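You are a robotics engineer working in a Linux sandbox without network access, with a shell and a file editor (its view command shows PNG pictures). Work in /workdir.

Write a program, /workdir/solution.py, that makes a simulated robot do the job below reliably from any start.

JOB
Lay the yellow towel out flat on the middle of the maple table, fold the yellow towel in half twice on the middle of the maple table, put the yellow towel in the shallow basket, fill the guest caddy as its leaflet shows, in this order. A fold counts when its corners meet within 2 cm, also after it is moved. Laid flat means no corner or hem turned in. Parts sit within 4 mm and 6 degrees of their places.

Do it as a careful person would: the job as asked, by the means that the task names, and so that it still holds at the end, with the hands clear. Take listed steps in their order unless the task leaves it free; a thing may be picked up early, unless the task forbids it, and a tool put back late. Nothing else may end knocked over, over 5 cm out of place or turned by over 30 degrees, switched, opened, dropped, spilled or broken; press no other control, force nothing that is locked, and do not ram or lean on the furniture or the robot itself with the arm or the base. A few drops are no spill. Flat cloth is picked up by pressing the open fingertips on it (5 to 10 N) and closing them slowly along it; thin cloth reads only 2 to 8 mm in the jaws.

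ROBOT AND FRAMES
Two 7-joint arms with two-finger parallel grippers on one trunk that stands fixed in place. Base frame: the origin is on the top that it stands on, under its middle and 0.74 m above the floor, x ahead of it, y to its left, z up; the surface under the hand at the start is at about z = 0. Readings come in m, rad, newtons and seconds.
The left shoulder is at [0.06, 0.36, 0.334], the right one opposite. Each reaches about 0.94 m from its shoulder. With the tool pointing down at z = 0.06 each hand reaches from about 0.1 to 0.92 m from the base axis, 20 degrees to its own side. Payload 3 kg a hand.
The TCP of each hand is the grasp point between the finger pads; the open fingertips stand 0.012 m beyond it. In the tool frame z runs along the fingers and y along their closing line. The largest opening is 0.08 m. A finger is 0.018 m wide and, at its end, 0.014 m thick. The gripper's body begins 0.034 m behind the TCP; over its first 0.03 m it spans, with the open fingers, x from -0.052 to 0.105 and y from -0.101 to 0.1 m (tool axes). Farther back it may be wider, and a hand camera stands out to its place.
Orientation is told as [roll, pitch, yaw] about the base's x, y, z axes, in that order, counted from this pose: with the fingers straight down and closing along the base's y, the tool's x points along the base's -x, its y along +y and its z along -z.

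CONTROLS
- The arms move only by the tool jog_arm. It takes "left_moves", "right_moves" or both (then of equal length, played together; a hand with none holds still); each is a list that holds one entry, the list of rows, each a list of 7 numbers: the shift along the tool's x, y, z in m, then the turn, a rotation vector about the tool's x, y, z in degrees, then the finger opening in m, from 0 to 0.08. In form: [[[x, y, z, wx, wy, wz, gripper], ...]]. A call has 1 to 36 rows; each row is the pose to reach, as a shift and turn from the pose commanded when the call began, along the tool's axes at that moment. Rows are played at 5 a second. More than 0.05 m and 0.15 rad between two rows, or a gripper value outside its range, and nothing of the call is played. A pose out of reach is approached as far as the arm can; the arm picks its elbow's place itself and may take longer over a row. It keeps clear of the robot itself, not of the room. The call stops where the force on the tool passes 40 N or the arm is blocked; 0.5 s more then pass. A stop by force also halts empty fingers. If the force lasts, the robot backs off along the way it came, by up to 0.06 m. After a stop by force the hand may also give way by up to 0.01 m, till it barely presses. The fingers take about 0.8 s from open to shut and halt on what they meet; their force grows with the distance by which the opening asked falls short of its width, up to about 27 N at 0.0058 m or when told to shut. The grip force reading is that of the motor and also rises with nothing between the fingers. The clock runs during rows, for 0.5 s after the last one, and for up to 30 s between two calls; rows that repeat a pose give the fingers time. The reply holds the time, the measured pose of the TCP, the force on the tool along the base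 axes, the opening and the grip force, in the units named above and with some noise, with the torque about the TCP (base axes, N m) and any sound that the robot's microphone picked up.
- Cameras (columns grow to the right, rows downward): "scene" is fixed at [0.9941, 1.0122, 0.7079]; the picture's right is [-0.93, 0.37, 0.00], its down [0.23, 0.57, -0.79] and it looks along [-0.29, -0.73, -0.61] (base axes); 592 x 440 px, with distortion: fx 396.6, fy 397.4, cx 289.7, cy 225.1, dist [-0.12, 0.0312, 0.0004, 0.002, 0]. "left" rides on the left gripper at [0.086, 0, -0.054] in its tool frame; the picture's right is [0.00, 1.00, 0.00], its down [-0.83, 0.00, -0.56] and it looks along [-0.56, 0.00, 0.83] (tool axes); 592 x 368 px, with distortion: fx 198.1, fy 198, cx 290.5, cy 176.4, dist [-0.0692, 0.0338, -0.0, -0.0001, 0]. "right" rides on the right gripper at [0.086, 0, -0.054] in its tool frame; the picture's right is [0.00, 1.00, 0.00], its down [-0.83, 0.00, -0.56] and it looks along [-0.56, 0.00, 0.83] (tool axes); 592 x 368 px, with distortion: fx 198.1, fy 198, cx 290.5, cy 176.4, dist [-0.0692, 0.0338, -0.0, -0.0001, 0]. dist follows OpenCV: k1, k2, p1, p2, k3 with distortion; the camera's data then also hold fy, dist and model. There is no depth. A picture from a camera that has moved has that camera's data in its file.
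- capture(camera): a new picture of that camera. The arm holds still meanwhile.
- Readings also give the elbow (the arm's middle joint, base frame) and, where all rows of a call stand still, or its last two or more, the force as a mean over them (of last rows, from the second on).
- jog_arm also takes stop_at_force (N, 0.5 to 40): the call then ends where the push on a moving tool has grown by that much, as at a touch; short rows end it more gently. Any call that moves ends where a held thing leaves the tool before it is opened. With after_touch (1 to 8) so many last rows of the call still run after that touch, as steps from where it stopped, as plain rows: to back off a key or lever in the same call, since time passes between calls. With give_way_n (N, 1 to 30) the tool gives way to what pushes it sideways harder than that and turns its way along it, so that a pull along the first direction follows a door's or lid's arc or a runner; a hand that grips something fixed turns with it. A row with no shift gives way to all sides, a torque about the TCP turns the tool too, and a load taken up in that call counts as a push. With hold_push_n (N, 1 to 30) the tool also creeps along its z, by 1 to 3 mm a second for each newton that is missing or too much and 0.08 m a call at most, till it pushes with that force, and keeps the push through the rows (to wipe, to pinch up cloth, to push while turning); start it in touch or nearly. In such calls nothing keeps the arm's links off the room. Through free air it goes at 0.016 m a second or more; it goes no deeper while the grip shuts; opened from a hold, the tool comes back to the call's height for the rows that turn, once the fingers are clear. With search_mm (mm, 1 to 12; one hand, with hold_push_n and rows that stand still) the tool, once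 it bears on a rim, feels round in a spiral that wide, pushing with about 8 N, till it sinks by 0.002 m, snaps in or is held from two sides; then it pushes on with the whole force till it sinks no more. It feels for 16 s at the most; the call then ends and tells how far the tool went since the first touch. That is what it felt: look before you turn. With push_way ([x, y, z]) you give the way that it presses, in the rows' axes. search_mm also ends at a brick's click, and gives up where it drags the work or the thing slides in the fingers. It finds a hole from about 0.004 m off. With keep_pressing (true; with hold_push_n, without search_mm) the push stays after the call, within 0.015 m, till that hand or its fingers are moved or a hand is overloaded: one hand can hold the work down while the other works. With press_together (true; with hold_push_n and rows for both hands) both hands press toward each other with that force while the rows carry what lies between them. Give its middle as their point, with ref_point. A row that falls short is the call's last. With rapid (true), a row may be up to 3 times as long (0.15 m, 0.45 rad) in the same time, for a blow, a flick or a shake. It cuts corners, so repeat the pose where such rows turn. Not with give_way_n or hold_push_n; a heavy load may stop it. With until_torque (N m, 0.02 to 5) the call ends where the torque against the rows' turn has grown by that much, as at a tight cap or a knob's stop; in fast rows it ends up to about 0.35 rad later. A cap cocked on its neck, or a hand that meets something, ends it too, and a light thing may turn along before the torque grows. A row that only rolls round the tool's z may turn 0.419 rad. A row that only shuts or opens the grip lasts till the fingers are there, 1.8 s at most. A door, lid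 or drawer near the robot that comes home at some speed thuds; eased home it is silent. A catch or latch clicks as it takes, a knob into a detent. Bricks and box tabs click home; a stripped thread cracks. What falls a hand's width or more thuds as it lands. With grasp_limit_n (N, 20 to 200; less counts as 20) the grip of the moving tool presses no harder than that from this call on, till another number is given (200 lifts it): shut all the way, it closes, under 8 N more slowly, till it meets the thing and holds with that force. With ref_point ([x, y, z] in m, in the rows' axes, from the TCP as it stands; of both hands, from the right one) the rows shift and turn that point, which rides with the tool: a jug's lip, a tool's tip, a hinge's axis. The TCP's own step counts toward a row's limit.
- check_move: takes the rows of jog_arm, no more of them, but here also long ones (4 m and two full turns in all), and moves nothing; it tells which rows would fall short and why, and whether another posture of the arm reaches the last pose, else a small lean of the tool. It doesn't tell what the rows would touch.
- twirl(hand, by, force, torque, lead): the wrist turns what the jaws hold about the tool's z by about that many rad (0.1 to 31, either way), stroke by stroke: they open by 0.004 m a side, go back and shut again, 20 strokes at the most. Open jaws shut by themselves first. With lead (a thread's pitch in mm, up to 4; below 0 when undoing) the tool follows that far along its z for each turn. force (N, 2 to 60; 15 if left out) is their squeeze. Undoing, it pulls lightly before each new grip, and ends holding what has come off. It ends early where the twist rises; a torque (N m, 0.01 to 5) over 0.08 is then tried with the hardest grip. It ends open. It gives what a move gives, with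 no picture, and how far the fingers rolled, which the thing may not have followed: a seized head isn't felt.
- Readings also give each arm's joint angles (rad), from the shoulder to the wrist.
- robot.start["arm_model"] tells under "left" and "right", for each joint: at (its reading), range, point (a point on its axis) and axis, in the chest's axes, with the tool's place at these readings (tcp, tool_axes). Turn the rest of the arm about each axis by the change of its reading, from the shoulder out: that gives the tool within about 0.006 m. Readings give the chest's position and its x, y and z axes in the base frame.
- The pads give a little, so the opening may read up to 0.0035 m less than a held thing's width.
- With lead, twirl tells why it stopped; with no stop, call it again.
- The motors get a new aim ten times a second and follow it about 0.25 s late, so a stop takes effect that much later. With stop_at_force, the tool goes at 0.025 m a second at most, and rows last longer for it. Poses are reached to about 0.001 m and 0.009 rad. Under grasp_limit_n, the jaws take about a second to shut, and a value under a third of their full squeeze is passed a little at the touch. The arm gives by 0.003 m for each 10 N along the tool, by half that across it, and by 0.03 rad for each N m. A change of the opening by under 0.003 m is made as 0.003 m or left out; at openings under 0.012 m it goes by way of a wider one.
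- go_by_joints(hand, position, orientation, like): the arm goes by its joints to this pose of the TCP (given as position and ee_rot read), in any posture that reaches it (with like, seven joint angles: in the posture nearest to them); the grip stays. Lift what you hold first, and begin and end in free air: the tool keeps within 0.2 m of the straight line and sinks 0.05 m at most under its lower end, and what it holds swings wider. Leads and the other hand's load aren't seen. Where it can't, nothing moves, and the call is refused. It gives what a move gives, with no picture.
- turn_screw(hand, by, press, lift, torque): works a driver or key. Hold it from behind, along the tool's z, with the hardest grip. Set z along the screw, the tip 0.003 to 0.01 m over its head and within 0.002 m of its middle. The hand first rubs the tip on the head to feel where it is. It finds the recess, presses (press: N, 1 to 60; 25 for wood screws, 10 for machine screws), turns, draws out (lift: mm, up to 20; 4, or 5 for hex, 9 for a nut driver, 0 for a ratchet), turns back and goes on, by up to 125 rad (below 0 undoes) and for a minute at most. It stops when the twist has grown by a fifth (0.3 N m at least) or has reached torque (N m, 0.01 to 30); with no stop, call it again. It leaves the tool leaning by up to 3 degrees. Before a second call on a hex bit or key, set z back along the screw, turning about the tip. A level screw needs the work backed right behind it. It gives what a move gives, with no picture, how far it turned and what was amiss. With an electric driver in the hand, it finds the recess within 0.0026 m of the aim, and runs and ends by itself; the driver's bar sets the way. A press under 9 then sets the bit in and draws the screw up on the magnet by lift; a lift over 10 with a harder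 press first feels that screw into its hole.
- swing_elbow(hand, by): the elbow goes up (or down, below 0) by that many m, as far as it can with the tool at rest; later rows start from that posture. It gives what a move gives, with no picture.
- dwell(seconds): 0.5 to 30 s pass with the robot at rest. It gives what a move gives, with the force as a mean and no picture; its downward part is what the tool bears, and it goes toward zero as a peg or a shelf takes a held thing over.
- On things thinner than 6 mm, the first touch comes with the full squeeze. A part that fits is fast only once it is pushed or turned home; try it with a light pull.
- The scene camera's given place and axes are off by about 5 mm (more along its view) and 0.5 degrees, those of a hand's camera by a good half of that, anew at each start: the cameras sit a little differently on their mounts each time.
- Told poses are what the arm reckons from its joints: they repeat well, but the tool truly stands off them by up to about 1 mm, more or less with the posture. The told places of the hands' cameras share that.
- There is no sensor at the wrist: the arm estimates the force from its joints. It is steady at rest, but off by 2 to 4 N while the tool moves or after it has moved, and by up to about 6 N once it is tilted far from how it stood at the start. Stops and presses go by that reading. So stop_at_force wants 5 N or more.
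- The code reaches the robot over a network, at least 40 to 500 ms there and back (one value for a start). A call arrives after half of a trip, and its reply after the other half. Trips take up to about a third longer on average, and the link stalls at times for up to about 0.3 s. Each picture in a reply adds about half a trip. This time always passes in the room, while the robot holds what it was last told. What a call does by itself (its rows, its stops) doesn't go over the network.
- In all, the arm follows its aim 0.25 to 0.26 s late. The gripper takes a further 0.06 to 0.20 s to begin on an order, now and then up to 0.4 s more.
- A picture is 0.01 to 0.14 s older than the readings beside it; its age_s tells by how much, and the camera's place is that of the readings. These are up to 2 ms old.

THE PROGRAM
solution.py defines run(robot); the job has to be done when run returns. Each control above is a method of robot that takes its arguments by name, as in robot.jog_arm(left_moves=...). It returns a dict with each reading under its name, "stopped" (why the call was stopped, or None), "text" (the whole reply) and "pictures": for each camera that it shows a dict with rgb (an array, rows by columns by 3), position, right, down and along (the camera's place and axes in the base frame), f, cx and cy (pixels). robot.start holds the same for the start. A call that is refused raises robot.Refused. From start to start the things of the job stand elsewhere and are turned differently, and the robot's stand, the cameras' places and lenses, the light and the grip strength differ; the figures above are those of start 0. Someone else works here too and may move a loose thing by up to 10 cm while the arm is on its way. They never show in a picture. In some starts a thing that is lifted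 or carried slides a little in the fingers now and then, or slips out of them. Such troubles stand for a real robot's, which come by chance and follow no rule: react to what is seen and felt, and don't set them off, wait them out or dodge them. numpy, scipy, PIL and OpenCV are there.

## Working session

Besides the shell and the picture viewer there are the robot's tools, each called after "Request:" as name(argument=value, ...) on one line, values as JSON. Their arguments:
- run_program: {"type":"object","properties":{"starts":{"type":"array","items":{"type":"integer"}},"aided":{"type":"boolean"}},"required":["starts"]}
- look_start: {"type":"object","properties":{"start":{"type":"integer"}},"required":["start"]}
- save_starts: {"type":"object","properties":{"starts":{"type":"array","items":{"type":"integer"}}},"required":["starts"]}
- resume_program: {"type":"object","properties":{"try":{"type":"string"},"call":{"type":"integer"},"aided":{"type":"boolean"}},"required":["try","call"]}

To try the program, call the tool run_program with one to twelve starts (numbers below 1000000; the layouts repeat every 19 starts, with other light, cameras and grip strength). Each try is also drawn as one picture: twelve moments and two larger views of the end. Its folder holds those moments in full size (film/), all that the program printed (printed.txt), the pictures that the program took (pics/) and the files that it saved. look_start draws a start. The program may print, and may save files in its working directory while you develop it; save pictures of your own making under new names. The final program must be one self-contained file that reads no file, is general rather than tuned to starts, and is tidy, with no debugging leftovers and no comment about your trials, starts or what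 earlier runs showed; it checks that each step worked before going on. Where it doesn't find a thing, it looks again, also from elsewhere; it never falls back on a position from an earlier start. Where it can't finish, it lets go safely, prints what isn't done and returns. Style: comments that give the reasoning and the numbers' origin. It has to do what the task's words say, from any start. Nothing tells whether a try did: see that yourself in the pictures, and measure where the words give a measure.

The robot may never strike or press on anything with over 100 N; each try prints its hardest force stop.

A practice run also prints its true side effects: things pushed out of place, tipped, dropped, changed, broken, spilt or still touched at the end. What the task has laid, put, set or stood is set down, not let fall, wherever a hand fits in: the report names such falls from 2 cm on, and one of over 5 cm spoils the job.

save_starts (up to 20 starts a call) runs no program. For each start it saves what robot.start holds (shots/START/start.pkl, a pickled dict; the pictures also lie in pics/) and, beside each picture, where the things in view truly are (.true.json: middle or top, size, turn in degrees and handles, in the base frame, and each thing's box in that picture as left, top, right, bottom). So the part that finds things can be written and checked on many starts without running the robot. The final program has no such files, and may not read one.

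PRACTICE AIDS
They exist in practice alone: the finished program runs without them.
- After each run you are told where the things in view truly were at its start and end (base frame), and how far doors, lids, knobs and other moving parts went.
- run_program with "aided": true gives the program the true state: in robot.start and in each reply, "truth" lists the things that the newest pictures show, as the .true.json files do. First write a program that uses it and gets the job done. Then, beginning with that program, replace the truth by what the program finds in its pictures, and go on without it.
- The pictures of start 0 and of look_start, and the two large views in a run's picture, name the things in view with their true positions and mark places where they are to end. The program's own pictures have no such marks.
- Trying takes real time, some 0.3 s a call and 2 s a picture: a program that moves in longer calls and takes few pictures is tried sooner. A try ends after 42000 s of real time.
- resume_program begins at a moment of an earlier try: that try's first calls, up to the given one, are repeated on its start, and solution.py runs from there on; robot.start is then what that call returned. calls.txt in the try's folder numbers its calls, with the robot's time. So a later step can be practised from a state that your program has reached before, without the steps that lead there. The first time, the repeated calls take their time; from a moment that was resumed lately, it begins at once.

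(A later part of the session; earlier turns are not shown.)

Request:
run_program(starts=[2038,2039,2040,2041,2042,2043,2044,2045,2046,2047,2048])

```text
start 2038: the program ran to its end; ended at 865 s after 428 calls; force stops 0; side effects: none; picture: runs/080_start2038/film.png
truly, at the start (base frame, m): yellow towel middle [0.537, 0.329, 0.022], its own corners [[0.521, 0.268, 0.003], [0.447, 0.387, 0.004], [0.51, 0.392, 0.041], [0.593, 0.235, 0.003]], 29% lying open; middle of the maple table top [0.46, 0.33, 0.0], turned 90.0 degrees; towel basket top [0.484, 0.58, 0.008], turned 95.0 degrees; bamboo guest caddy middle [0.635, 0.047, 0.008], turned -103.0 degrees; mini shampoo middle [0.402, 0.048, 0.043], turned 95.0 degrees; mini lotion middle [0.414, -0.107, 0.043], turned 95.0 degrees; mini body wash middle [0.406, -0.002, 0.043], turned 95.0 degrees; votive candle middle [0.41, -0.055, 0.025], turned 95.0 degrees; round guest dish middle [0.473, 0.04, 0.015], turned 95.0 degrees; guest cup middle [0.483, -0.09, 0.039], turned 95.0 degrees; round guest soap middle [0.48, -0.027, 0.015], turned 95.0 degrees; gray toiletry tray middle [0.445, -0.027, 0.007], turned 95.0 degrees; shallow basket middle [0.484, 0.58, 0.023], turned 95.0 degrees; guest caddy leaflet middle [0.198, 0.057, 0.133], turned 85.0 degrees; red t-shirt middle [0.347, -0.311, 0.036], its own corners (two of the hem, then the upper outer ends) [[0.426, -0.307, 0.005], [0.354, -0.315, 0.005], [0.298, -0.213, 0.005], [0.402, -0.388, 0.005]], the middle of its top edge [0.263, -0.288, 0.009], 20% lying open
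truly, at the end (base frame, m): yellow towel middle [0.491, 0.57, 0.019], its own corners [[0.591, 0.507, 0.022], [0.599, 0.525, 0.031], [0.599, 0.519, 0.011], [0.59, 0.507, 0.016]], 27% lying open; middle of the maple table top [0.46, 0.33, 0.0], turned 90.0 degrees; towel basket top [0.487, 0.582, 0.008], turned 96.0 degrees; bamboo guest caddy middle [0.632, 0.042, 0.008], turned -102.0 degrees; mini shampoo middle [0.68, 0.111, 0.044], turned 105.0 degrees; mini lotion middle [0.662, 0.021, 0.044], turned 95.0 degrees; mini body wash middle [0.671, 0.065, 0.044], turned 94.0 degrees; votive candle middle [0.649, -0.031, 0.026], turned 94.0 degrees; round guest dish middle [0.617, 0.095, 0.016], turned -6.0 degrees; guest cup middle [0.598, 0.013, 0.04], turned 95.0 degrees; round guest soap middle [0.617, 0.094, 0.03], turned 115.0 degrees; shallow basket middle [0.487, 0.582, 0.023], turned 96.0 degrees; red t-shirt middle [0.347, -0.311, 0.036], its own corners (two of the hem, then the upper outer ends) [[0.426, -0.307, 0.005], [0.354, -0.315, 0.005], [0.298, -0.213, 0.005], [0.402, -0.388, 0.005]], the middle of its top edge [0.263, -0.288, 0.009], 20% lying open; small wash tub middle [0.35, -0.302, 0.023], turned 90.0 degrees
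Trouble: a pinch came up empty.
Done: the towel lies folded in the basket and the caddy is filled.

start 2039: the program ran to its end; ended at 1262 s after 575 calls; force stops 0; side effects: none; picture: runs/080_start2039/film.png
truly, at the start (base frame, m): yellow towel middle [0.537, 0.079, 0.022], its own corners [[0.521, 0.018, 0.003], [0.447, 0.137, 0.004], [0.51, 0.142, 0.041], [0.593, -0.015, 0.003]], 29% lying open; middle of the maple table top [0.46, 0.08, 0.0], turned 90.0 degrees; towel basket top [0.529, 0.389, 0.008], turned 107.0 degrees; bamboo guest caddy middle [0.64, -0.317, 0.008], turned -95.0 degrees; mini shampoo middle [0.408, -0.192, 0.043], turned 90.0 degrees; mini lotion middle [0.408, -0.348, 0.043], turned 90.0 degrees; mini body wash middle [0.408, -0.242, 0.043], turned 90.0 degrees; votive candle middle [0.408, -0.295, 0.025], turned 90.0 degrees; round guest dish middle [0.478, -0.206, 0.015], turned 90.0 degrees; guest cup middle [0.478, -0.336, 0.039], turned 90.0 degrees; round guest soap middle [0.48, -0.273, 0.015], turned 90.0 degrees; gray toiletry tray middle [0.445, -0.27, 0.007], turned 90.0 degrees; shallow basket middle [0.529, 0.389, 0.023], turned 107.0 degrees; red t-shirt middle [0.347, -0.561, 0.036], its own corners (two of the hem, then the upper outer ends) [[0.426, -0.557, 0.005], [0.354, -0.565, 0.005], [0.298, -0.463, 0.005], [0.402, -0.638, 0.005]], the middle of its top edge [0.263, -0.538, 0.009], 20% lying open; small wash tub middle [0.35, -0.552, 0.023], turned 90.0 degrees
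truly, at the end (base frame, m): yellow towel middle [0.518, 0.381, 0.021], its own corners [[0.626, 0.34, 0.017], [0.629, 0.35, 0.011], [0.631, 0.355, 0.029], [0.626, 0.339, 0.025]], 26% lying open; middle of the maple table top [0.46, 0.08, 0.0], turned 90.0 degrees; towel basket top [0.52, 0.384, 0.008], turned 110.0 degrees; bamboo guest caddy middle [0.641, -0.316, 0.008], turned -95.0 degrees; mini shampoo middle [0.68, -0.242, 0.044], turned 90.0 degrees; mini lotion middle [0.673, -0.334, 0.044], turned 90.0 degrees; mini body wash middle [0.677, -0.288, 0.044], turned 80.0 degrees; votive candle middle [0.668, -0.387, 0.026], turned 60.0 degrees; round guest dish middle [0.619, -0.265, 0.016], turned 100.0 degrees; guest cup middle [0.611, -0.35, 0.04], turned 90.0 degrees; round guest soap middle [0.619, -0.265, 0.03], turned 109.0 degrees; red t-shirt middle [0.347, -0.561, 0.036], its own corners (two of the hem, then the upper outer ends) [[0.426, -0.557, 0.005], [0.354, -0.565, 0.005], [0.298, -0.463, 0.005], [0.402, -0.638, 0.005]], the middle of its top edge [0.263, -0.538, 0.009], 20% lying open; small wash tub middle [0.35, -0.552, 0.023], turned 90.0 degrees; shallow basket middle [0.52, 0.384, 0.023], turned 110.0 degrees; small towel tub middle [0.281, 0.68, 0.023], turned 91.0 degrees; gray toiletry tray middle [0.445, -0.27, 0.007], turned 90.0 degrees
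Trouble: the towel's lowest layer seems to be drawn in.
Trouble: the towel's lowest layer seems to be drawn in.
Trouble: the towel's lowest layer seems to be drawn in.
Done: the towel lies folded in the basket and the caddy is filled.

start 2040: the program ran to its end; ended at 2111 s after 879 calls; force stops 0; side effects: none; picture: runs/080_start2040/film.png
truly, at the start (base frame, m): yellow towel middle [0.537, 0.179, 0.022], its own corners [[0.521, 0.118, 0.003], [0.447, 0.237, 0.004], [0.51, 0.242, 0.041], [0.593, 0.085, 0.003]], 29% lying open; middle of the maple table top [0.46, 0.18, 0.0], turned 90.0 degrees; towel basket top [0.478, 0.44, 0.008], turned 95.0 degrees; bamboo guest caddy middle [0.606, -0.073, 0.008], turned 88.0 degrees; mini shampoo middle [0.408, -0.092, 0.043], turned 90.0 degrees; mini lotion middle [0.408, -0.248, 0.043], turned 90.0 degrees; mini body wash middle [0.408, -0.142, 0.043], turned 90.0 degrees; votive candle middle [0.408, -0.195, 0.025], turned 90.0 degrees; round guest dish middle [0.478, -0.106, 0.015], turned 90.0 degrees; guest cup middle [0.478, -0.236, 0.039], turned 90.0 degrees; round guest soap middle [0.48, -0.173, 0.015], turned 90.0 degrees; shallow basket middle [0.478, 0.44, 0.023], turned 95.0 degrees; gray toiletry tray middle [0.445, -0.17, 0.007], turned 90.0 degrees
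truly, at the end (base frame, m): yellow towel middle [0.474, 0.418, 0.02], its own corners [[0.583, 0.378, 0.031], [0.581, 0.362, 0.021], [0.581, 0.363, 0.015], [0.58, 0.374, 0.011]], 27% lying open; middle of the maple table top [0.46, 0.18, 0.0], turned 90.0 degrees; towel basket top [0.478, 0.434, 0.008], turned 97.0 degrees; bamboo guest caddy middle [0.605, -0.075, 0.008], turned 87.0 degrees; mini shampoo middle [0.569, -0.149, 0.044], turned 89.0 degrees; mini lotion middle [0.573, -0.057, 0.044], turned 89.0 degrees; mini body wash middle [0.571, -0.103, 0.044], turned 89.0 degrees; votive candle middle [0.576, -0.004, 0.026], turned 90.0 degrees; round guest dish middle [0.629, -0.124, 0.016], turned -40.0 degrees; guest cup middle [0.635, -0.04, 0.04], turned 90.0 degrees; round guest soap middle [0.63, -0.124, 0.03], turned 51.0 degrees; red t-shirt middle [0.347, -0.461, 0.036], its own corners (two of the hem, then the upper outer ends) [[0.426, -0.457, 0.005], [0.354, -0.465, 0.005], [0.298, -0.363, 0.005], [0.402, -0.538, 0.005]], the middle of its top edge [0.263, -0.438, 0.009], 20% lying open; shallow basket middle [0.478, 0.434, 0.023], turned 97.0 degrees; small wash tub middle [0.35, -0.452, 0.023], turned 90.0 degrees; small towel tub middle [0.377, 0.74, 0.023], turned 80.0 degrees
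Trouble: a pinch came up empty.
Trouble: the towel slid out of the fingers.
Trouble: stopped in row 3 (left hand): the held thing left the tool; the commanded pose is now the measured one.
Trouble: the towel would not lie flat.
Trouble: the towel slid out of the fingers.
Trouble: stopped in row 3 (left hand): the held thing left the tool; the commanded pose is now the measured one.
Done: the towel lies folded in the basket and the caddy is filled.

start 2041: the program ran to its end; ended at 639 s after 323 calls; force stops 0; side effects: none; picture: runs/080_start2041/film.png
truly, at the start (base frame, m): yellow towel middle [0.537, 0.179, 0.022], its own corners [[0.521, 0.118, 0.003], [0.447, 0.237, 0.004], [0.508, 0.241, 0.041], [0.594, 0.086, 0.003]], 29% lying open; middle of the maple table top [0.46, 0.18, 0.0], turned 90.0 degrees; towel basket top [0.499, 0.412, 0.008], turned 100.0 degrees; bamboo guest caddy middle [0.655, -0.199, 0.008], turned -104.0 degrees; mini shampoo middle [0.421, -0.107, 0.043], turned 82.0 degrees; mini lotion middle [0.4, -0.261, 0.043], turned 82.0 degrees; mini body wash middle [0.414, -0.156, 0.043], turned 82.0 degrees; votive candle middle [0.407, -0.209, 0.025], turned 82.0 degrees; round guest dish middle [0.488, -0.13, 0.015], turned 82.0 degrees; guest cup middle [0.471, -0.259, 0.039], turned 82.0 degrees; round guest soap middle [0.481, -0.196, 0.015], turned 82.0 degrees; gray toiletry tray middle [0.447, -0.189, 0.007], turned 82.0 degrees; shallow basket middle [0.499, 0.412, 0.023], turned 100.0 degrees; guest caddy leaflet middle [0.211, -0.046, 0.133], turned 97.0 degrees
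truly, at the end (base frame, m): yellow towel middle [0.499, 0.405, 0.022], its own corners [[0.61, 0.36, 0.011], [0.603, 0.357, 0.018], [0.604, 0.37, 0.023], [0.607, 0.367, 0.032]], 26% lying open; middle of the maple table top [0.46, 0.18, 0.0], turned 90.0 degrees; towel basket top [0.494, 0.414, 0.008], turned 102.0 degrees; bamboo guest caddy middle [0.653, -0.199, 0.008], turned -104.0 degrees; mini shampoo middle [0.704, -0.133, 0.044], turned 82.0 degrees; mini lotion middle [0.682, -0.222, 0.044], turned 83.0 degrees; mini body wash middle [0.693, -0.177, 0.044], turned 82.0 degrees; votive candle middle [0.667, -0.273, 0.026], turned 3.0 degrees; round guest dish middle [0.639, -0.145, 0.016], turned 52.0 degrees; guest cup middle [0.617, -0.226, 0.04], turned 83.0 degrees; round guest soap middle [0.641, -0.145, 0.03], turned 102.0 degrees; red t-shirt middle [0.347, -0.461, 0.036], its own corners (two of the hem, then the upper outer ends) [[0.426, -0.457, 0.005], [0.354, -0.465, 0.005], [0.298, -0.363, 0.005], [0.402, -0.538, 0.005]], the middle of its top edge [0.263, -0.438, 0.009], 20% lying open; small wash tub middle [0.35, -0.452, 0.023], turned 90.0 degrees; shallow basket middle [0.494, 0.414, 0.023], turned 102.0 degrees; small towel tub middle [0.336, 0.762, 0.023], turned 65.0 degrees
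Done: the towel lies folded in the basket and the caddy is filled.

start 2042: the program ran to its end; ended at 1174 s after 492 calls; force stops 0; side effects: none; picture: runs/080_start2042/film.png
truly, at the start (base frame, m): yellow towel middle [0.537, 0.329, 0.022], its own corners [[0.521, 0.268, 0.003], [0.447, 0.387, 0.004], [0.51, 0.392, 0.041], [0.593, 0.235, 0.003]], 29% lying open; middle of the maple table top [0.46, 0.33, 0.0], turned 90.0 degrees; towel basket top [0.531, 0.569, 0.008], turned 88.0 degrees; bamboo guest caddy middle [0.631, -0.008, 0.008], turned 100.0 degrees; mini shampoo middle [0.405, 0.054, 0.043], turned 95.0 degrees; mini lotion middle [0.418, -0.101, 0.043], turned 95.0 degrees; mini body wash middle [0.409, 0.005, 0.043], turned 95.0 degrees; votive candle middle [0.414, -0.048, 0.025], turned 95.0 degrees; round guest dish middle [0.476, 0.047, 0.015], turned 95.0 degrees; guest cup middle [0.487, -0.083, 0.039], turned 95.0 degrees; round guest soap middle [0.484, -0.02, 0.015], turned 95.0 degrees; shallow basket middle [0.531, 0.569, 0.023], turned 88.0 degrees; gray toiletry tray middle [0.448, -0.02, 0.007], turned 95.0 degrees
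truly, at the end (base frame, m): yellow towel middle [0.52, 0.578, 0.019], its own corners [[0.425, 0.641, 0.031], [0.431, 0.656, 0.02], [0.427, 0.654, 0.014], [0.423, 0.648, 0.011]], 27% lying open; middle of the maple table top [0.46, 0.33, 0.0], turned 90.0 degrees; towel basket top [0.517, 0.569, 0.008], turned 86.0 degrees; bamboo guest caddy middle [0.631, -0.016, 0.008], turned 100.0 degrees; mini shampoo middle [0.612, -0.095, 0.044], turned 95.0 degrees; mini lotion middle [0.596, -0.005, 0.044], turned 95.0 degrees; mini body wash middle [0.604, -0.051, 0.044], turned 95.0 degrees; votive candle middle [0.587, 0.047, 0.026], turned 95.0 degrees; round guest dish middle [0.665, -0.058, 0.016], turned -55.0 degrees; guest cup middle [0.653, 0.025, 0.04], turned 95.0 degrees; round guest soap middle [0.665, -0.058, 0.03], turned 25.0 degrees; shallow basket middle [0.517, 0.569, 0.023], turned 86.0 degrees; red t-shirt middle [0.347, -0.311, 0.036], its own corners (two of the hem, then the upper outer ends) [[0.426, -0.307, 0.005], [0.354, -0.315, 0.005], [0.298, -0.213, 0.005], [0.402, -0.388, 0.005]], the middle of its top edge [0.263, -0.288, 0.009], 20% lying open; small wash tub middle [0.35, -0.302, 0.023], turned 90.0 degrees
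Trouble: a pinch came up empty.
Trouble: a pinch came up empty.
Done: the towel lies folded in the basket and the caddy is filled.

start 2043: the program ran to its end; ended at 660 s after 357 calls; force stops 0; side effects: none; picture: runs/080_start2043/film.png
truly, at the start (base frame, m): yellow towel middle [0.537, 0.279, 0.022], its own corners [[0.521, 0.218, 0.003], [0.447, 0.337, 0.004], [0.51, 0.342, 0.041], [0.593, 0.185, 0.003]], 29% lying open; middle of the maple table top [0.46, 0.28, 0.0], turned 90.0 degrees; towel basket top [0.548, 0.574, 0.008], turned 87.0 degrees; bamboo guest caddy middle [0.648, -0.005, 0.008], turned -79.0 degrees; mini shampoo middle [0.437, -0.004, 0.043], turned 78.0 degrees; mini lotion middle [0.406, -0.156, 0.043], turned 78.0 degrees; mini body wash middle [0.427, -0.053, 0.043], turned 78.0 degrees; votive candle middle [0.417, -0.105, 0.025], turned 78.0 degrees; round guest dish middle [0.503, -0.031, 0.015], turned 78.0 degrees; guest cup middle [0.477, -0.159, 0.039], turned 78.0 degrees; round guest soap middle [0.492, -0.097, 0.015], turned 78.0 degrees; gray toiletry tray middle [0.458, -0.087, 0.007], turned 78.0 degrees; shallow basket middle [0.548, 0.574, 0.023], turned 87.0 degrees; guest caddy leaflet middle [0.226, 0.007, 0.133], turned 93.0 degrees; red t-shirt middle [0.347, -0.361, 0.036], its own corners (two of the hem, then the upper outer ends) [[0.426, -0.357, 0.005], [0.354, -0.365, 0.005], [0.298, -0.263, 0.005], [0.402, -0.438, 0.005]], the middle of its top edge [0.263, -0.338, 0.009], 20% lying open; small wash tub middle [0.35, -0.352, 0.023], turned 90.0 degrees
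truly, at the end (base frame, m): yellow towel middle [0.54, 0.568, 0.022], its own corners [[0.633, 0.506, 0.011], [0.628, 0.493, 0.013], [0.63, 0.492, 0.018], [0.629, 0.496, 0.029]], 26% lying open; middle of the maple table top [0.46, 0.28, 0.0], turned 90.0 degrees; towel basket top [0.54, 0.575, 0.008], turned 89.0 degrees; bamboo guest caddy middle [0.652, -0.011, 0.008], turned -80.0 degrees; mini shampoo middle [0.672, 0.07, 0.044], turned 78.0 degrees; mini lotion middle [0.688, -0.02, 0.044], turned 88.0 degrees; mini body wash middle [0.68, 0.025, 0.044], turned 78.0 degrees; votive candle middle [0.696, -0.073, 0.026], turned 29.0 degrees; round guest dish middle [0.619, 0.032, 0.016], turned 59.0 degrees; guest cup middle [0.631, -0.051, 0.04], turned 79.0 degrees; round guest soap middle [0.619, 0.032, 0.03], turned 118.0 degrees; shallow basket middle [0.54, 0.575, 0.023], turned 89.0 degrees; red t-shirt middle [0.347, -0.361, 0.036], its own corners (two of the hem, then the upper outer ends) [[0.426, -0.357, 0.005], [0.354, -0.365, 0.005], [0.298, -0.263, 0.005], [0.402, -0.438, 0.005]], the middle of its top edge [0.263, -0.338, 0.009], 20% lying open; small wash tub middle [0.35, -0.352, 0.023], turned 90.0 degrees
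Done: the towel lies folded in the basket and the caddy is filled.

start 2044: the program ran to its end; ended at 3311 s after 1610 calls; force stops 0; side effects: none; picture: runs/080_start2044/film.png
truly, at the start (base frame, m): yellow towel middle [0.537, 0.279, 0.022], its own corners [[0.521, 0.218, 0.003], [0.447, 0.337, 0.004], [0.51, 0.342, 0.041], [0.593, 0.185, 0.003]], 29% lying open; middle of the maple table top [0.46, 0.28, 0.0], turned 90.0 degrees; towel basket top [0.489, 0.637, 0.008], turned 93.0 degrees; bamboo guest caddy middle [0.644, -0.125, 0.008], turned 87.0 degrees; mini shampoo middle [0.403, -0.013, 0.043], turned 95.0 degrees; mini lotion middle [0.418, -0.168, 0.043], turned 95.0 degrees; mini body wash middle [0.408, -0.062, 0.043], turned 95.0 degrees; votive candle middle [0.413, -0.115, 0.025], turned 95.0 degrees; round guest dish middle [0.474, -0.02, 0.015], turned 95.0 degrees; guest cup middle [0.486, -0.149, 0.039], turned 95.0 degrees; round guest soap middle [0.482, -0.086, 0.015], turned 95.0 degrees; gray toiletry tray middle [0.447, -0.087, 0.007], turned 95.0 degrees; shallow basket middle [0.489, 0.637, 0.023], turned 93.0 degrees; guest caddy leaflet middle [0.215, 0.01, 0.133], turned 98.0 degrees; red t-shirt middle [0.347, -0.361, 0.036], its own corners (two of the hem, then the upper outer ends) [[0.426, -0.357, 0.005], [0.354, -0.365, 0.005], [0.298, -0.263, 0.005], [0.402, -0.438, 0.005]], the middle of its top edge [0.263, -0.338, 0.009], 20% lying open; small wash tub middle [0.35, -0.352, 0.023], turned 90.0 degrees
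truly, at the end (base frame, m): yellow towel middle [0.48, 0.633, 0.022], its own corners [[0.582, 0.582, 0.011], [0.579, 0.573, 0.014], [0.581, 0.577, 0.02], [0.585, 0.582, 0.031]], 25% lying open; middle of the maple table top [0.46, 0.28, 0.0], turned 90.0 degrees; towel basket top [0.478, 0.634, 0.008], turned 96.0 degrees; bamboo guest caddy middle [0.641, -0.122, 0.008], turned 87.0 degrees; mini shampoo middle [0.605, -0.196, 0.044], turned 96.0 degrees; mini lotion middle [0.61, -0.104, 0.044], turned 96.0 degrees; mini body wash middle [0.607, -0.15, 0.044], turned 96.0 degrees; votive candle middle [0.613, -0.051, 0.026], turned 96.0 degrees; round guest dish middle [0.665, -0.171, 0.016], turned -14.0 degrees; guest cup middle [0.671, -0.087, 0.04], turned 95.0 degrees; round guest soap middle [0.665, -0.171, 0.03], turned 56.0 degrees; red t-shirt middle [0.347, -0.361, 0.036], its own corners (two of the hem, then the upper outer ends) [[0.426, -0.357, 0.005], [0.354, -0.365, 0.005], [0.298, -0.263, 0.005], [0.402, -0.438, 0.005]], the middle of its top edge [0.263, -0.338, 0.009], 20% lying open; shallow basket middle [0.478, 0.634, 0.023], turned 96.0 degrees; small wash tub middle [0.35, -0.352, 0.023], turned 90.0 degrees
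Trouble: a pinch came up empty.
Trouble: a pinch came up empty.
Trouble: the towel's lowest layer seems to be drawn in.
Trouble: the towel's lowest layer seems to be drawn in.
Trouble: the towel's lowest layer seems to be drawn in.
Trouble: stopped in row 3 (left hand): the held thing left the tool; the commanded pose is now the measured one.
Trouble: stopped in row 3 (right hand): the held thing left the tool; the commanded pose is now the measured one.
Trouble: a pinch came up empty.
Trouble: a pinch came up empty.
Trouble: a pinch came up empty.
Trouble: a finger landed on the basket.
Trouble: the towel's lowest layer seems to be drawn in.
Trouble: the towel's lowest layer seems to be drawn in.
Trouble: the towel's lowest layer seems to be drawn in.
Trouble: the towel's corners no longer meet.
Trouble: the towel's corners no longer meet.
Trouble: the towel's corners no longer meet.
Trouble: stopped in row 3 (left hand): the held thing left the tool; the commanded pose is now the measured one.
Trouble: stopped in row 3 (right hand): the held thing left the tool; the commanded pose is now the measured one.
Trouble: the towel's corners no longer meet.
Trouble: the towel's corners no longer meet.
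Trouble: the towel's corners no longer meet.
Done: the towel lies folded in the basket and the caddy is filled.

start 2045: the program ran to its end; ended at 689 s after 367 calls; force stops 0; side effects: none; picture: runs/080_start2045/film.png
truly, at the start (base frame, m): yellow towel middle [0.537, 0.179, 0.022], its own corners [[0.521, 0.118, 0.003], [0.447, 0.237, 0.004], [0.51, 0.242, 0.041], [0.593, 0.085, 0.003]], 29% lying open; middle of the maple table top [0.46, 0.18, 0.0], turned 90.0 degrees; towel basket top [0.524, 0.508, 0.008], turned 95.0 degrees; bamboo guest caddy middle [0.611, -0.205, 0.008], turned -86.0 degrees; mini shampoo middle [0.402, -0.098, 0.043], turned 90.0 degrees; mini lotion middle [0.4, -0.254, 0.043], turned 90.0 degrees; mini body wash middle [0.401, -0.148, 0.043], turned 90.0 degrees; votive candle middle [0.401, -0.201, 0.025], turned 90.0 degrees; round guest dish middle [0.471, -0.113, 0.015], turned 90.0 degrees; guest cup middle [0.47, -0.243, 0.039], turned 90.0 degrees; round guest soap middle [0.473, -0.18, 0.015], turned 90.0 degrees; gray toiletry tray middle [0.438, -0.176, 0.007], turned 90.0 degrees; red t-shirt middle [0.347, -0.461, 0.036], its own corners (two of the hem, then the upper outer ends) [[0.426, -0.457, 0.005], [0.354, -0.465, 0.005], [0.298, -0.363, 0.005], [0.402, -0.538, 0.005]], the middle of its top edge [0.263, -0.438, 0.009], 20% lying open; shallow basket middle [0.524, 0.508, 0.023], turned 95.0 degrees; small wash tub middle [0.35, -0.452, 0.023], turned 90.0 degrees; guest caddy leaflet middle [0.22, -0.04, 0.133], turned 91.0 degrees
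truly, at the end (base frame, m): yellow towel middle [0.522, 0.509, 0.02], its own corners [[0.625, 0.455, 0.011], [0.619, 0.446, 0.013], [0.62, 0.446, 0.019], [0.624, 0.461, 0.031]], 27% lying open; middle of the maple table top [0.46, 0.18, 0.0], turned 90.0 degrees; towel basket top [0.517, 0.51, 0.008], turned 98.0 degrees; bamboo guest caddy middle [0.61, -0.206, 0.008], turned -85.0 degrees; mini shampoo middle [0.637, -0.126, 0.044], turned 87.0 degrees; mini lotion middle [0.645, -0.218, 0.044], turned 87.0 degrees; mini body wash middle [0.641, -0.172, 0.044], turned 90.0 degrees; votive candle middle [0.648, -0.272, 0.026], turned 30.0 degrees; round guest dish middle [0.581, -0.159, 0.016], turned 69.0 degrees; guest cup middle [0.586, -0.243, 0.04], turned 89.0 degrees; round guest soap middle [0.582, -0.158, 0.03], turned 120.0 degrees; red t-shirt middle [0.347, -0.461, 0.036], its own corners (two of the hem, then the upper outer ends) [[0.426, -0.457, 0.005], [0.354, -0.465, 0.005], [0.298, -0.363, 0.005], [0.402, -0.538, 0.005]], the middle of its top edge [0.263, -0.438, 0.009], 20% lying open; shallow basket middle [0.517, 0.51, 0.023], turned 98.0 degrees; small wash tub middle [0.35, -0.452, 0.023], turned 90.0 degrees; small towel tub middle [0.416, 0.805, 0.023], turned 91.0 degrees
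Trouble: the shampoo did not go down into its seat.
Trouble: stopped in row 4 (right hand): the held thing left the tool; the commanded pose is now the measured one.
Done: the towel lies folded in the basket and the caddy is filled.

start 2046: the program ran to its end; ended at 774 s after 463 calls; force stops 0; side effects: none; picture: runs/080_start2046/film.png
truly, at the start (base frame, m): yellow towel middle [0.537, 0.179, 0.022], its own corners [[0.521, 0.118, 0.003], [0.447, 0.237, 0.004], [0.51, 0.242, 0.041], [0.593, 0.085, 0.003]], 29% lying open; middle of the maple table top [0.46, 0.18, 0.0], turned 90.0 degrees; towel basket top [0.546, 0.413, 0.008], turned 87.0 degrees; bamboo guest caddy middle [0.634, -0.148, 0.008], turned 111.0 degrees; mini shampoo middle [0.408, -0.092, 0.043], turned 90.0 degrees; mini lotion middle [0.408, -0.248, 0.043], turned 90.0 degrees; mini body wash middle [0.408, -0.142, 0.043], turned 90.0 degrees; votive candle middle [0.408, -0.195, 0.025], turned 90.0 degrees; round guest dish middle [0.478, -0.106, 0.015], turned 90.0 degrees; guest cup middle [0.478, -0.236, 0.039], turned 90.0 degrees; round guest soap middle [0.48, -0.173, 0.015], turned 90.0 degrees; gray toiletry tray middle [0.445, -0.17, 0.007], turned 90.0 degrees; shallow basket middle [0.546, 0.413, 0.023], turned 87.0 degrees; guest caddy leaflet middle [0.202, -0.05, 0.133], turned 89.0 degrees; red t-shirt middle [0.347, -0.461, 0.036], its own corners (two of the hem, then the upper outer ends) [[0.426, -0.457, 0.005], [0.354, -0.465, 0.005], [0.298, -0.363, 0.005], [0.402, -0.538, 0.005]], the middle of its top edge [0.263, -0.438, 0.009], 20% lying open; small wash tub middle [0.35, -0.452, 0.023], turned 90.0 degrees
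truly, at the end (base frame, m): yellow towel middle [0.542, 0.404, 0.022], its own corners [[0.632, 0.328, 0.022], [0.641, 0.344, 0.028], [0.634, 0.332, 0.011], [0.63, 0.329, 0.016]], 26% lying open; middle of the maple table top [0.46, 0.18, 0.0], turned 90.0 degrees; towel basket top [0.546, 0.409, 0.008], turned 88.0 degrees; bamboo guest caddy middle [0.629, -0.152, 0.008], turned 111.0 degrees; mini shampoo middle [0.626, -0.234, 0.044], turned 93.0 degrees; mini lotion middle [0.593, -0.149, 0.044], turned 98.0 degrees; mini body wash middle [0.61, -0.191, 0.044], turned 91.0 degrees; votive candle middle [0.575, -0.1, 0.026], turned 90.0 degrees; round guest dish middle [0.671, -0.187, 0.016], turned -15.0 degrees; guest cup middle [0.642, -0.108, 0.04], turned 89.0 degrees; round guest soap middle [0.672, -0.187, 0.03], turned 70.0 degrees; red t-shirt middle [0.347, -0.461, 0.036], its own corners (two of the hem, then the upper outer ends) [[0.426, -0.457, 0.005], [0.354, -0.465, 0.005], [0.298, -0.363, 0.005], [0.402, -0.538, 0.005]], the middle of its top edge [0.263, -0.438, 0.009], 20% lying open; small wash tub middle [0.35, -0.452, 0.023], turned 90.0 degrees; shallow basket middle [0.546, 0.409, 0.023], turned 88.0 degrees; small towel tub middle [0.478, 0.752, 0.023], turned 105.0 degrees
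Trouble: the towel's corners do not meet.
Trouble: the towel's corners do not meet.
Trouble: the lotion did not go down into its seat.
Trouble: the lotion did not go down into its seat.
Trouble: stopped in row 4 (right hand): the held thing left the tool; the commanded pose is now the measured one.
Trouble: the dish did not go down into its seat.
Done: the towel lies folded in the basket and the caddy is filled.

start 2047: the program ran to its end; ended at 553 s after 322 calls; force stops 0; side effects: none; picture: runs/080_start2047/film.png
truly, at the start (base frame, m): yellow towel middle [0.537, 0.279, 0.022], its own corners [[0.521, 0.218, 0.003], [0.447, 0.337, 0.004], [0.51, 0.342, 0.041], [0.593, 0.185, 0.003]], 29% lying open; middle of the maple table top [0.46, 0.28, 0.0], turned 90.0 degrees; towel basket top [0.479, 0.561, 0.008], turned 94.0 degrees; bamboo guest caddy middle [0.636, -0.047, 0.008], turned 105.0 degrees; mini shampoo middle [0.41, -0.015, 0.043], turned 93.0 degrees; mini lotion middle [0.419, -0.171, 0.043], turned 93.0 degrees; mini body wash middle [0.413, -0.065, 0.043], turned 93.0 degrees; votive candle middle [0.416, -0.118, 0.025], turned 93.0 degrees; round guest dish middle [0.481, -0.025, 0.015], turned 93.0 degrees; guest cup middle [0.488, -0.155, 0.039], turned 93.0 degrees; round guest soap middle [0.486, -0.092, 0.015], turned 93.0 degrees; shallow basket middle [0.479, 0.561, 0.023], turned 94.0 degrees; gray toiletry tray middle [0.451, -0.091, 0.007], turned 93.0 degrees
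truly, at the end (base frame, m): yellow towel middle [0.474, 0.571, 0.022], its own corners [[0.371, 0.625, 0.011], [0.376, 0.632, 0.014], [0.373, 0.633, 0.02], [0.364, 0.618, 0.03]], 26% lying open; middle of the maple table top [0.46, 0.28, 0.0], turned 90.0 degrees; towel basket top [0.472, 0.559, 0.008], turned 93.0 degrees; bamboo guest caddy middle [0.631, -0.046, 0.008], turned 104.0 degrees; mini shampoo middle [0.618, -0.126, 0.044], turned 93.0 degrees; mini lotion middle [0.596, -0.037, 0.044], turned 103.0 degrees; mini body wash middle [0.607, -0.082, 0.044], turned 93.0 degrees; votive candle middle [0.584, 0.014, 0.026], turned 92.0 degrees; round guest dish middle [0.669, -0.085, 0.016], turned -57.0 degrees; guest cup middle [0.651, -0.003, 0.04], turned 94.0 degrees; round guest soap middle [0.67, -0.084, 0.03], turned 153.0 degrees; shallow basket middle [0.472, 0.559, 0.023], turned 93.0 degrees; red t-shirt middle [0.347, -0.361, 0.036], its own corners (two of the hem, then the upper outer ends) [[0.426, -0.357, 0.005], [0.354, -0.365, 0.005], [0.298, -0.263, 0.005], [0.402, -0.438, 0.005]], the middle of its top edge [0.263, -0.338, 0.009], 20% lying open; small wash tub middle [0.35, -0.352, 0.023], turned 90.0 degrees
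Done: the towel lies folded in the basket and the caddy is filled.

start 2048: the program ran to its end; ended at 1328 s after 643 calls; force stops 0; side effects: none; picture: runs/080_start2048/film.png
truly, at the start (base frame, m): yellow towel middle [0.537, -0.121, 0.022], its own corners [[0.521, -0.182, 0.003], [0.447, -0.063, 0.004], [0.51, -0.058, 0.041], [0.593, -0.215, 0.003]], 29% lying open; middle of the maple table top [0.46, -0.12, 0.0], turned 90.0 degrees; towel basket top [0.512, 0.164, 0.008], turned 80.0 degrees; bamboo guest caddy middle [0.65, -0.441, 0.008], turned 85.0 degrees; mini shampoo middle [0.408, -0.402, 0.043], turned 99.0 degrees; mini lotion middle [0.431, -0.556, 0.043], turned 99.0 degrees; mini body wash middle [0.415, -0.451, 0.043], turned 99.0 degrees; votive candle middle [0.423, -0.504, 0.025], turned 99.0 degrees; round guest dish middle [0.479, -0.405, 0.015], turned 99.0 degrees; guest cup middle [0.499, -0.534, 0.039], turned 99.0 degrees; round guest soap middle [0.491, -0.471, 0.015], turned 99.0 degrees; gray toiletry tray middle [0.456, -0.473, 0.007], turned 99.0 degrees; shallow basket middle [0.512, 0.164, 0.023], turned 80.0 degrees; guest caddy leaflet middle [0.235, -0.405, 0.133], turned 89.0 degrees
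truly, at the end (base frame, m): yellow towel middle [0.504, 0.164, 0.022], its own corners [[0.392, 0.119, 0.028], [0.399, 0.115, 0.024], [0.398, 0.118, 0.018], [0.397, 0.123, 0.011]], 25% lying open; middle of the maple table top [0.46, -0.12, 0.0], turned 90.0 degrees; towel basket top [0.504, 0.165, 0.008], turned 81.0 degrees; bamboo guest caddy middle [0.653, -0.444, 0.008], turned 85.0 degrees; mini shampoo middle [0.614, -0.517, 0.044], turned 99.0 degrees; mini lotion middle [0.622, -0.425, 0.044], turned 98.0 degrees; mini body wash middle [0.618, -0.471, 0.044], turned 98.0 degrees; votive candle middle [0.627, -0.372, 0.026], turned 99.0 degrees; round guest dish middle [0.675, -0.494, 0.016], turned -2.0 degrees; guest cup middle [0.684, -0.411, 0.04], turned 99.0 degrees; round guest soap middle [0.675, -0.493, 0.03], turned 50.0 degrees; guest caddy leaflet middle [0.235, -0.405, 0.133], turned 89.0 degrees; gray toiletry tray middle [0.451, -0.472, 0.007], turned 99.0 degrees; small towel tub middle [0.327, 0.529, 0.023], turned 91.0 degrees; red t-shirt middle [0.347, -0.761, 0.036], its own corners (two of the hem, then the upper outer ends) [[0.426, -0.757, 0.005], [0.354, -0.765, 0.005], [0.298, -0.663, 0.005], [0.402, -0.838, 0.005]], the middle of its top edge [0.263, -0.738, 0.009], 20% lying open; small wash tub middle [0.35, -0.752, 0.023], turned 90.0 degrees
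Trouble: a layer of the towel was left behind.
Trouble: the towel's corners do not meet.
Trouble: the towel's corners do not meet.
Trouble: the towel's corners do not meet.
Trouble: the towel slid out of the fingers.
Trouble: the cup did not go down into its seat.
Done: the towel lies folded in the basket and the caddy is filled.
```

```bash
cd /workdir; cmp solution.py runs/080_start2038/solution.py && echo same; python3 - <<'E'
import numpy as np
D={2038:([[591,507],[599,525],[599,519],[590,507]],(632,42,-102),[(680,111),(671,65),(662,21),(649,-31),(617,95),(617,94),(598,13)]),
2039:([[626,340],[629,350],[631,355],[626,339]],(641,-316,-95),[(680,-242),(677,-288),(673,-334),(668,-387),(619,-265),(619,-265),(611,-350)]),
2040:([[583,378],[581,362],[581,363],[580,374]],(605,-75,87),[(569,-149),(571,-103),(573,-57),(576,-4),(629,-124),(630,-124),(635,-40)]),
2041:([[610,360],[603,357],[604,370],[607,367]],(653,-199,-104),[(704,-133),(693,-177),(682,-222),(667,-273),(639,-145),(641,-145),(617,-226)]),
2042:([[425,641],[431,656],[427,654],[423,648]],(631,-16,100),[(612,-95),(604,-51),(596,-5),(587,47),(665,-58),(665,-58),(653,25)]),
2043:([[633,506],[628,493],[630,492],[629,496]],(652,-11,-80),[(672,70),(680,25),(688,-20),(696,-73),(619,32),(619,32),(631,-51)]),
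2044:([[582,582],[579,573],[581,577],[585,582]],(641,-122,87),[(605,-196),(607,-150),(610,-104),(613,-51),(665,-171),(665,-171),(671,-87)]),
2045:([[625,455],[619,446],[620,446],[624,461]],(610,-206,-85),[(637,-126),(641,-172),(645,-218),(648,-272),(581,-159),(582,-158),(586,-243)]),
2046:([[632,328],[641,344],[634,332],[630,329]],(629,-152,111),[(626,-234),(610,-191),(593,-149),(575,-100),(671,-187),(672,-187),(642,-108)]),
2047:([[371,625],[376,632],[373,633],[364,618]],(631,-46,104),[(618,-126),(607,-82),(596,-37),(584,14),(669,-85),(670,-84),(651,-3)]),
2048:([[392,119],[399,115],[398,118],[397,123]],(653,-444,85),[(614,-517),(618,-471),(622,-425),(627,-372),(675,-494),(675,-493),(684,-411)])}
S=np.array([(-76,33),(-30,33),(16,33),(69,32),(-48,-26),(-48,-26),(36,-28)])
for k,(c,(x,y,a),P) in D.items():
    c=np.array(c,float); a=np.radians(a); R=np.array([[np.cos(a),-np.sin(a)],[np.sin(a),np.cos(a)]])
    print(k,'gap %.1f'%np.linalg.norm(c[:,None]-c,axis=-1).max(),'worst part %.1f'%np.linalg.norm(np.array(P)-([x,y]+S@R.T),axis=1).max())
from PIL import Image,ImageDraw
import glob
M=Image.new('RGB',(4*444,3*330))
for i,k in enumerate(D):
    f=sorted(glob.glob(f'runs/080_start{k}/film/*'))
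    f=[x for x in f if x.endswith('.png') or x.endswith('.jpg')]
    if i==0: print([x.split('/')[-1] for x in f])
    im=Image.open(f[-1]).convert('RGB').resize((444,330)); ImageDraw.Draw(im).text((4,4),str(k),fill=(255,0,0)); M.paste(im,(444*(i%4),330*(i//4)))
M.save('v/end080.png')
E
```

```text
same
2038 gap 20.1 worst part 1.8
2039 gap 16.8 worst part 1.3
2040 gap 16.1 worst part 1.6
2041 gap 13.0 worst part 2.0
2042 gap 16.2 worst part 1.6
2043 gap 14.3 worst part 1.3
2044 gap 10.8 worst part 1.2
2045 gap 15.8 worst part 3.2
2046 gap 18.6 worst part 1.6
2047 gap 18.4 worst part 3.1
2048 gap 8.2 worst part 1.1
['00_0s.png', '01_37s.png', '02_63s.png', '03_100s.png', '04_148s.png', '05_188s.png', '06_277s.png', '07_362s.png', '08_505s.png', '09_698s.png', '10_776s.png', '11_865s.png']
```

View /workdir/v/end080.png

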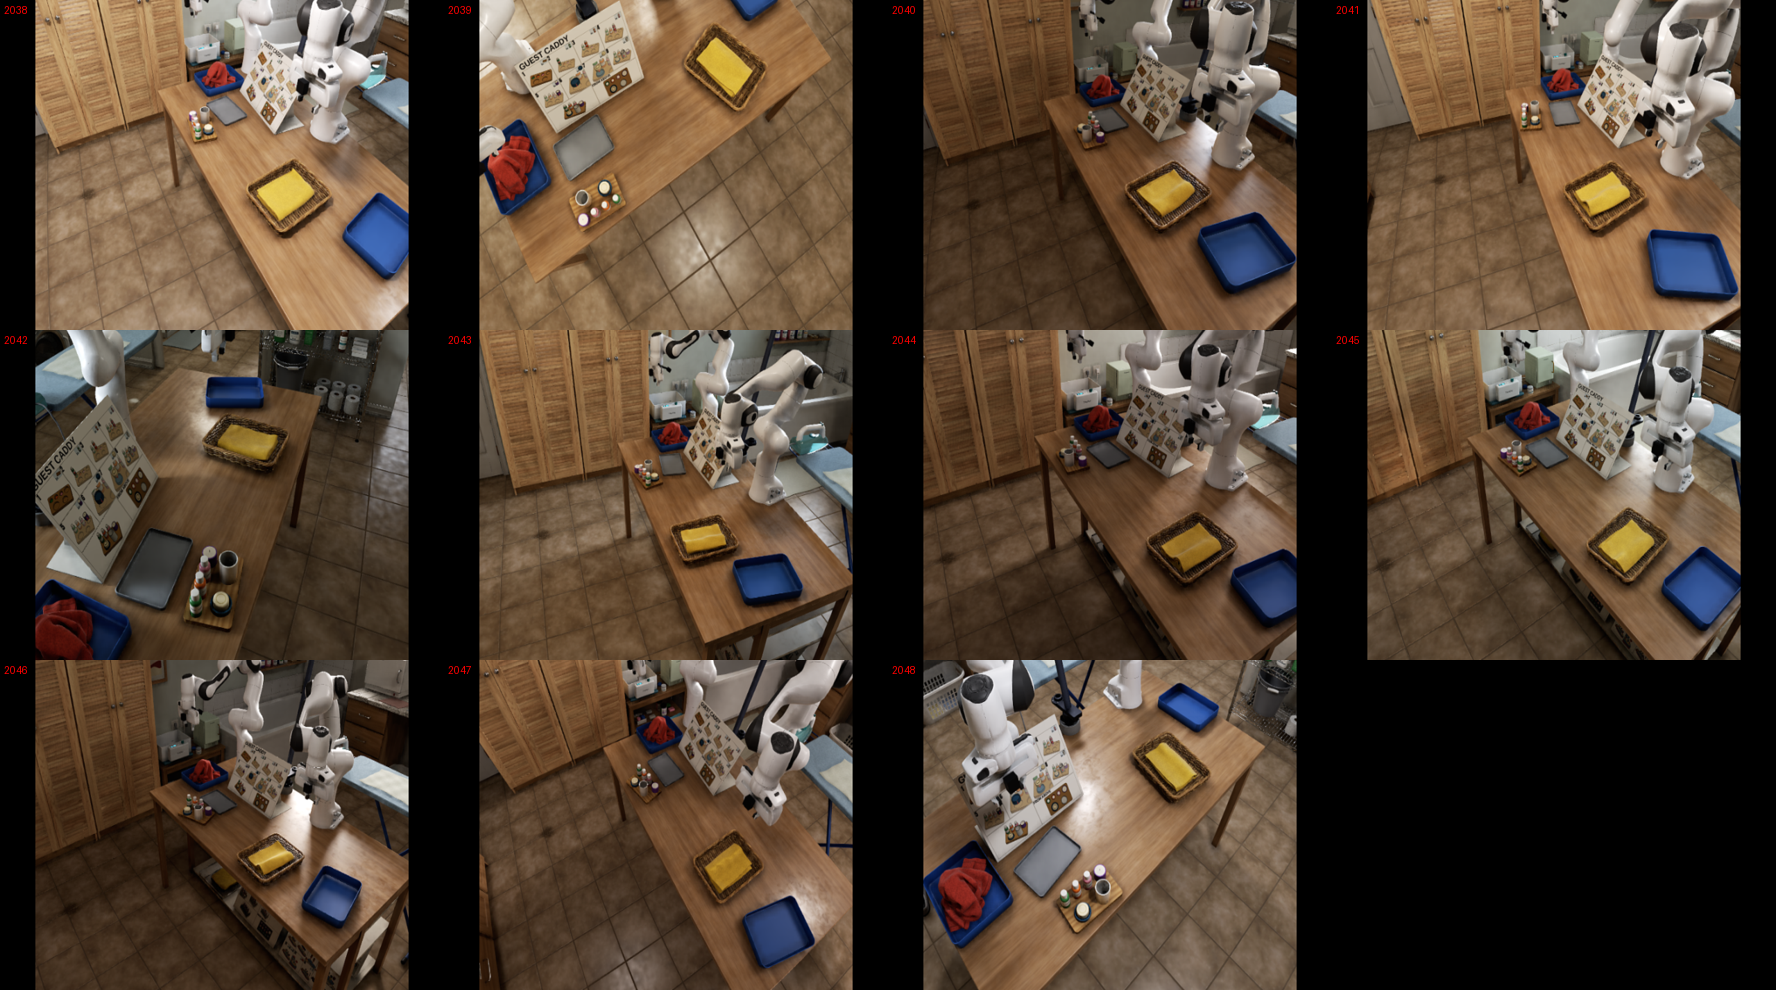

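```bash
cd /workdir && ls -la solution.py && wc -l solution.py && python3 -m py_compile solution.py && echo compiles; grep -nE "open\(|pickle|truth|imwrite|np\.save|np\.load|\.save\(" solution.py | head; ls -dt /workdir/* | head -12
```

```text
-rw-r--r-- 1 agent agent 91984 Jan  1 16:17 solution.py
1758 solution.py
compiles
651:def share_open(outline):
1283:        return (share_open(outline) > 0.93 and flaw < 0.0155 and (box.half > TOWEL_HALF - [0.011, 0.006]).all()
1294:                share = share_open(outline)
/workdir/__pycache__
/workdir/v
/workdir/runs
/workdir/solution.py
/workdir/dev
/workdir/src
/workdir/shots
/workdir/pics
/workdir/start0
/workdir/build.py
```

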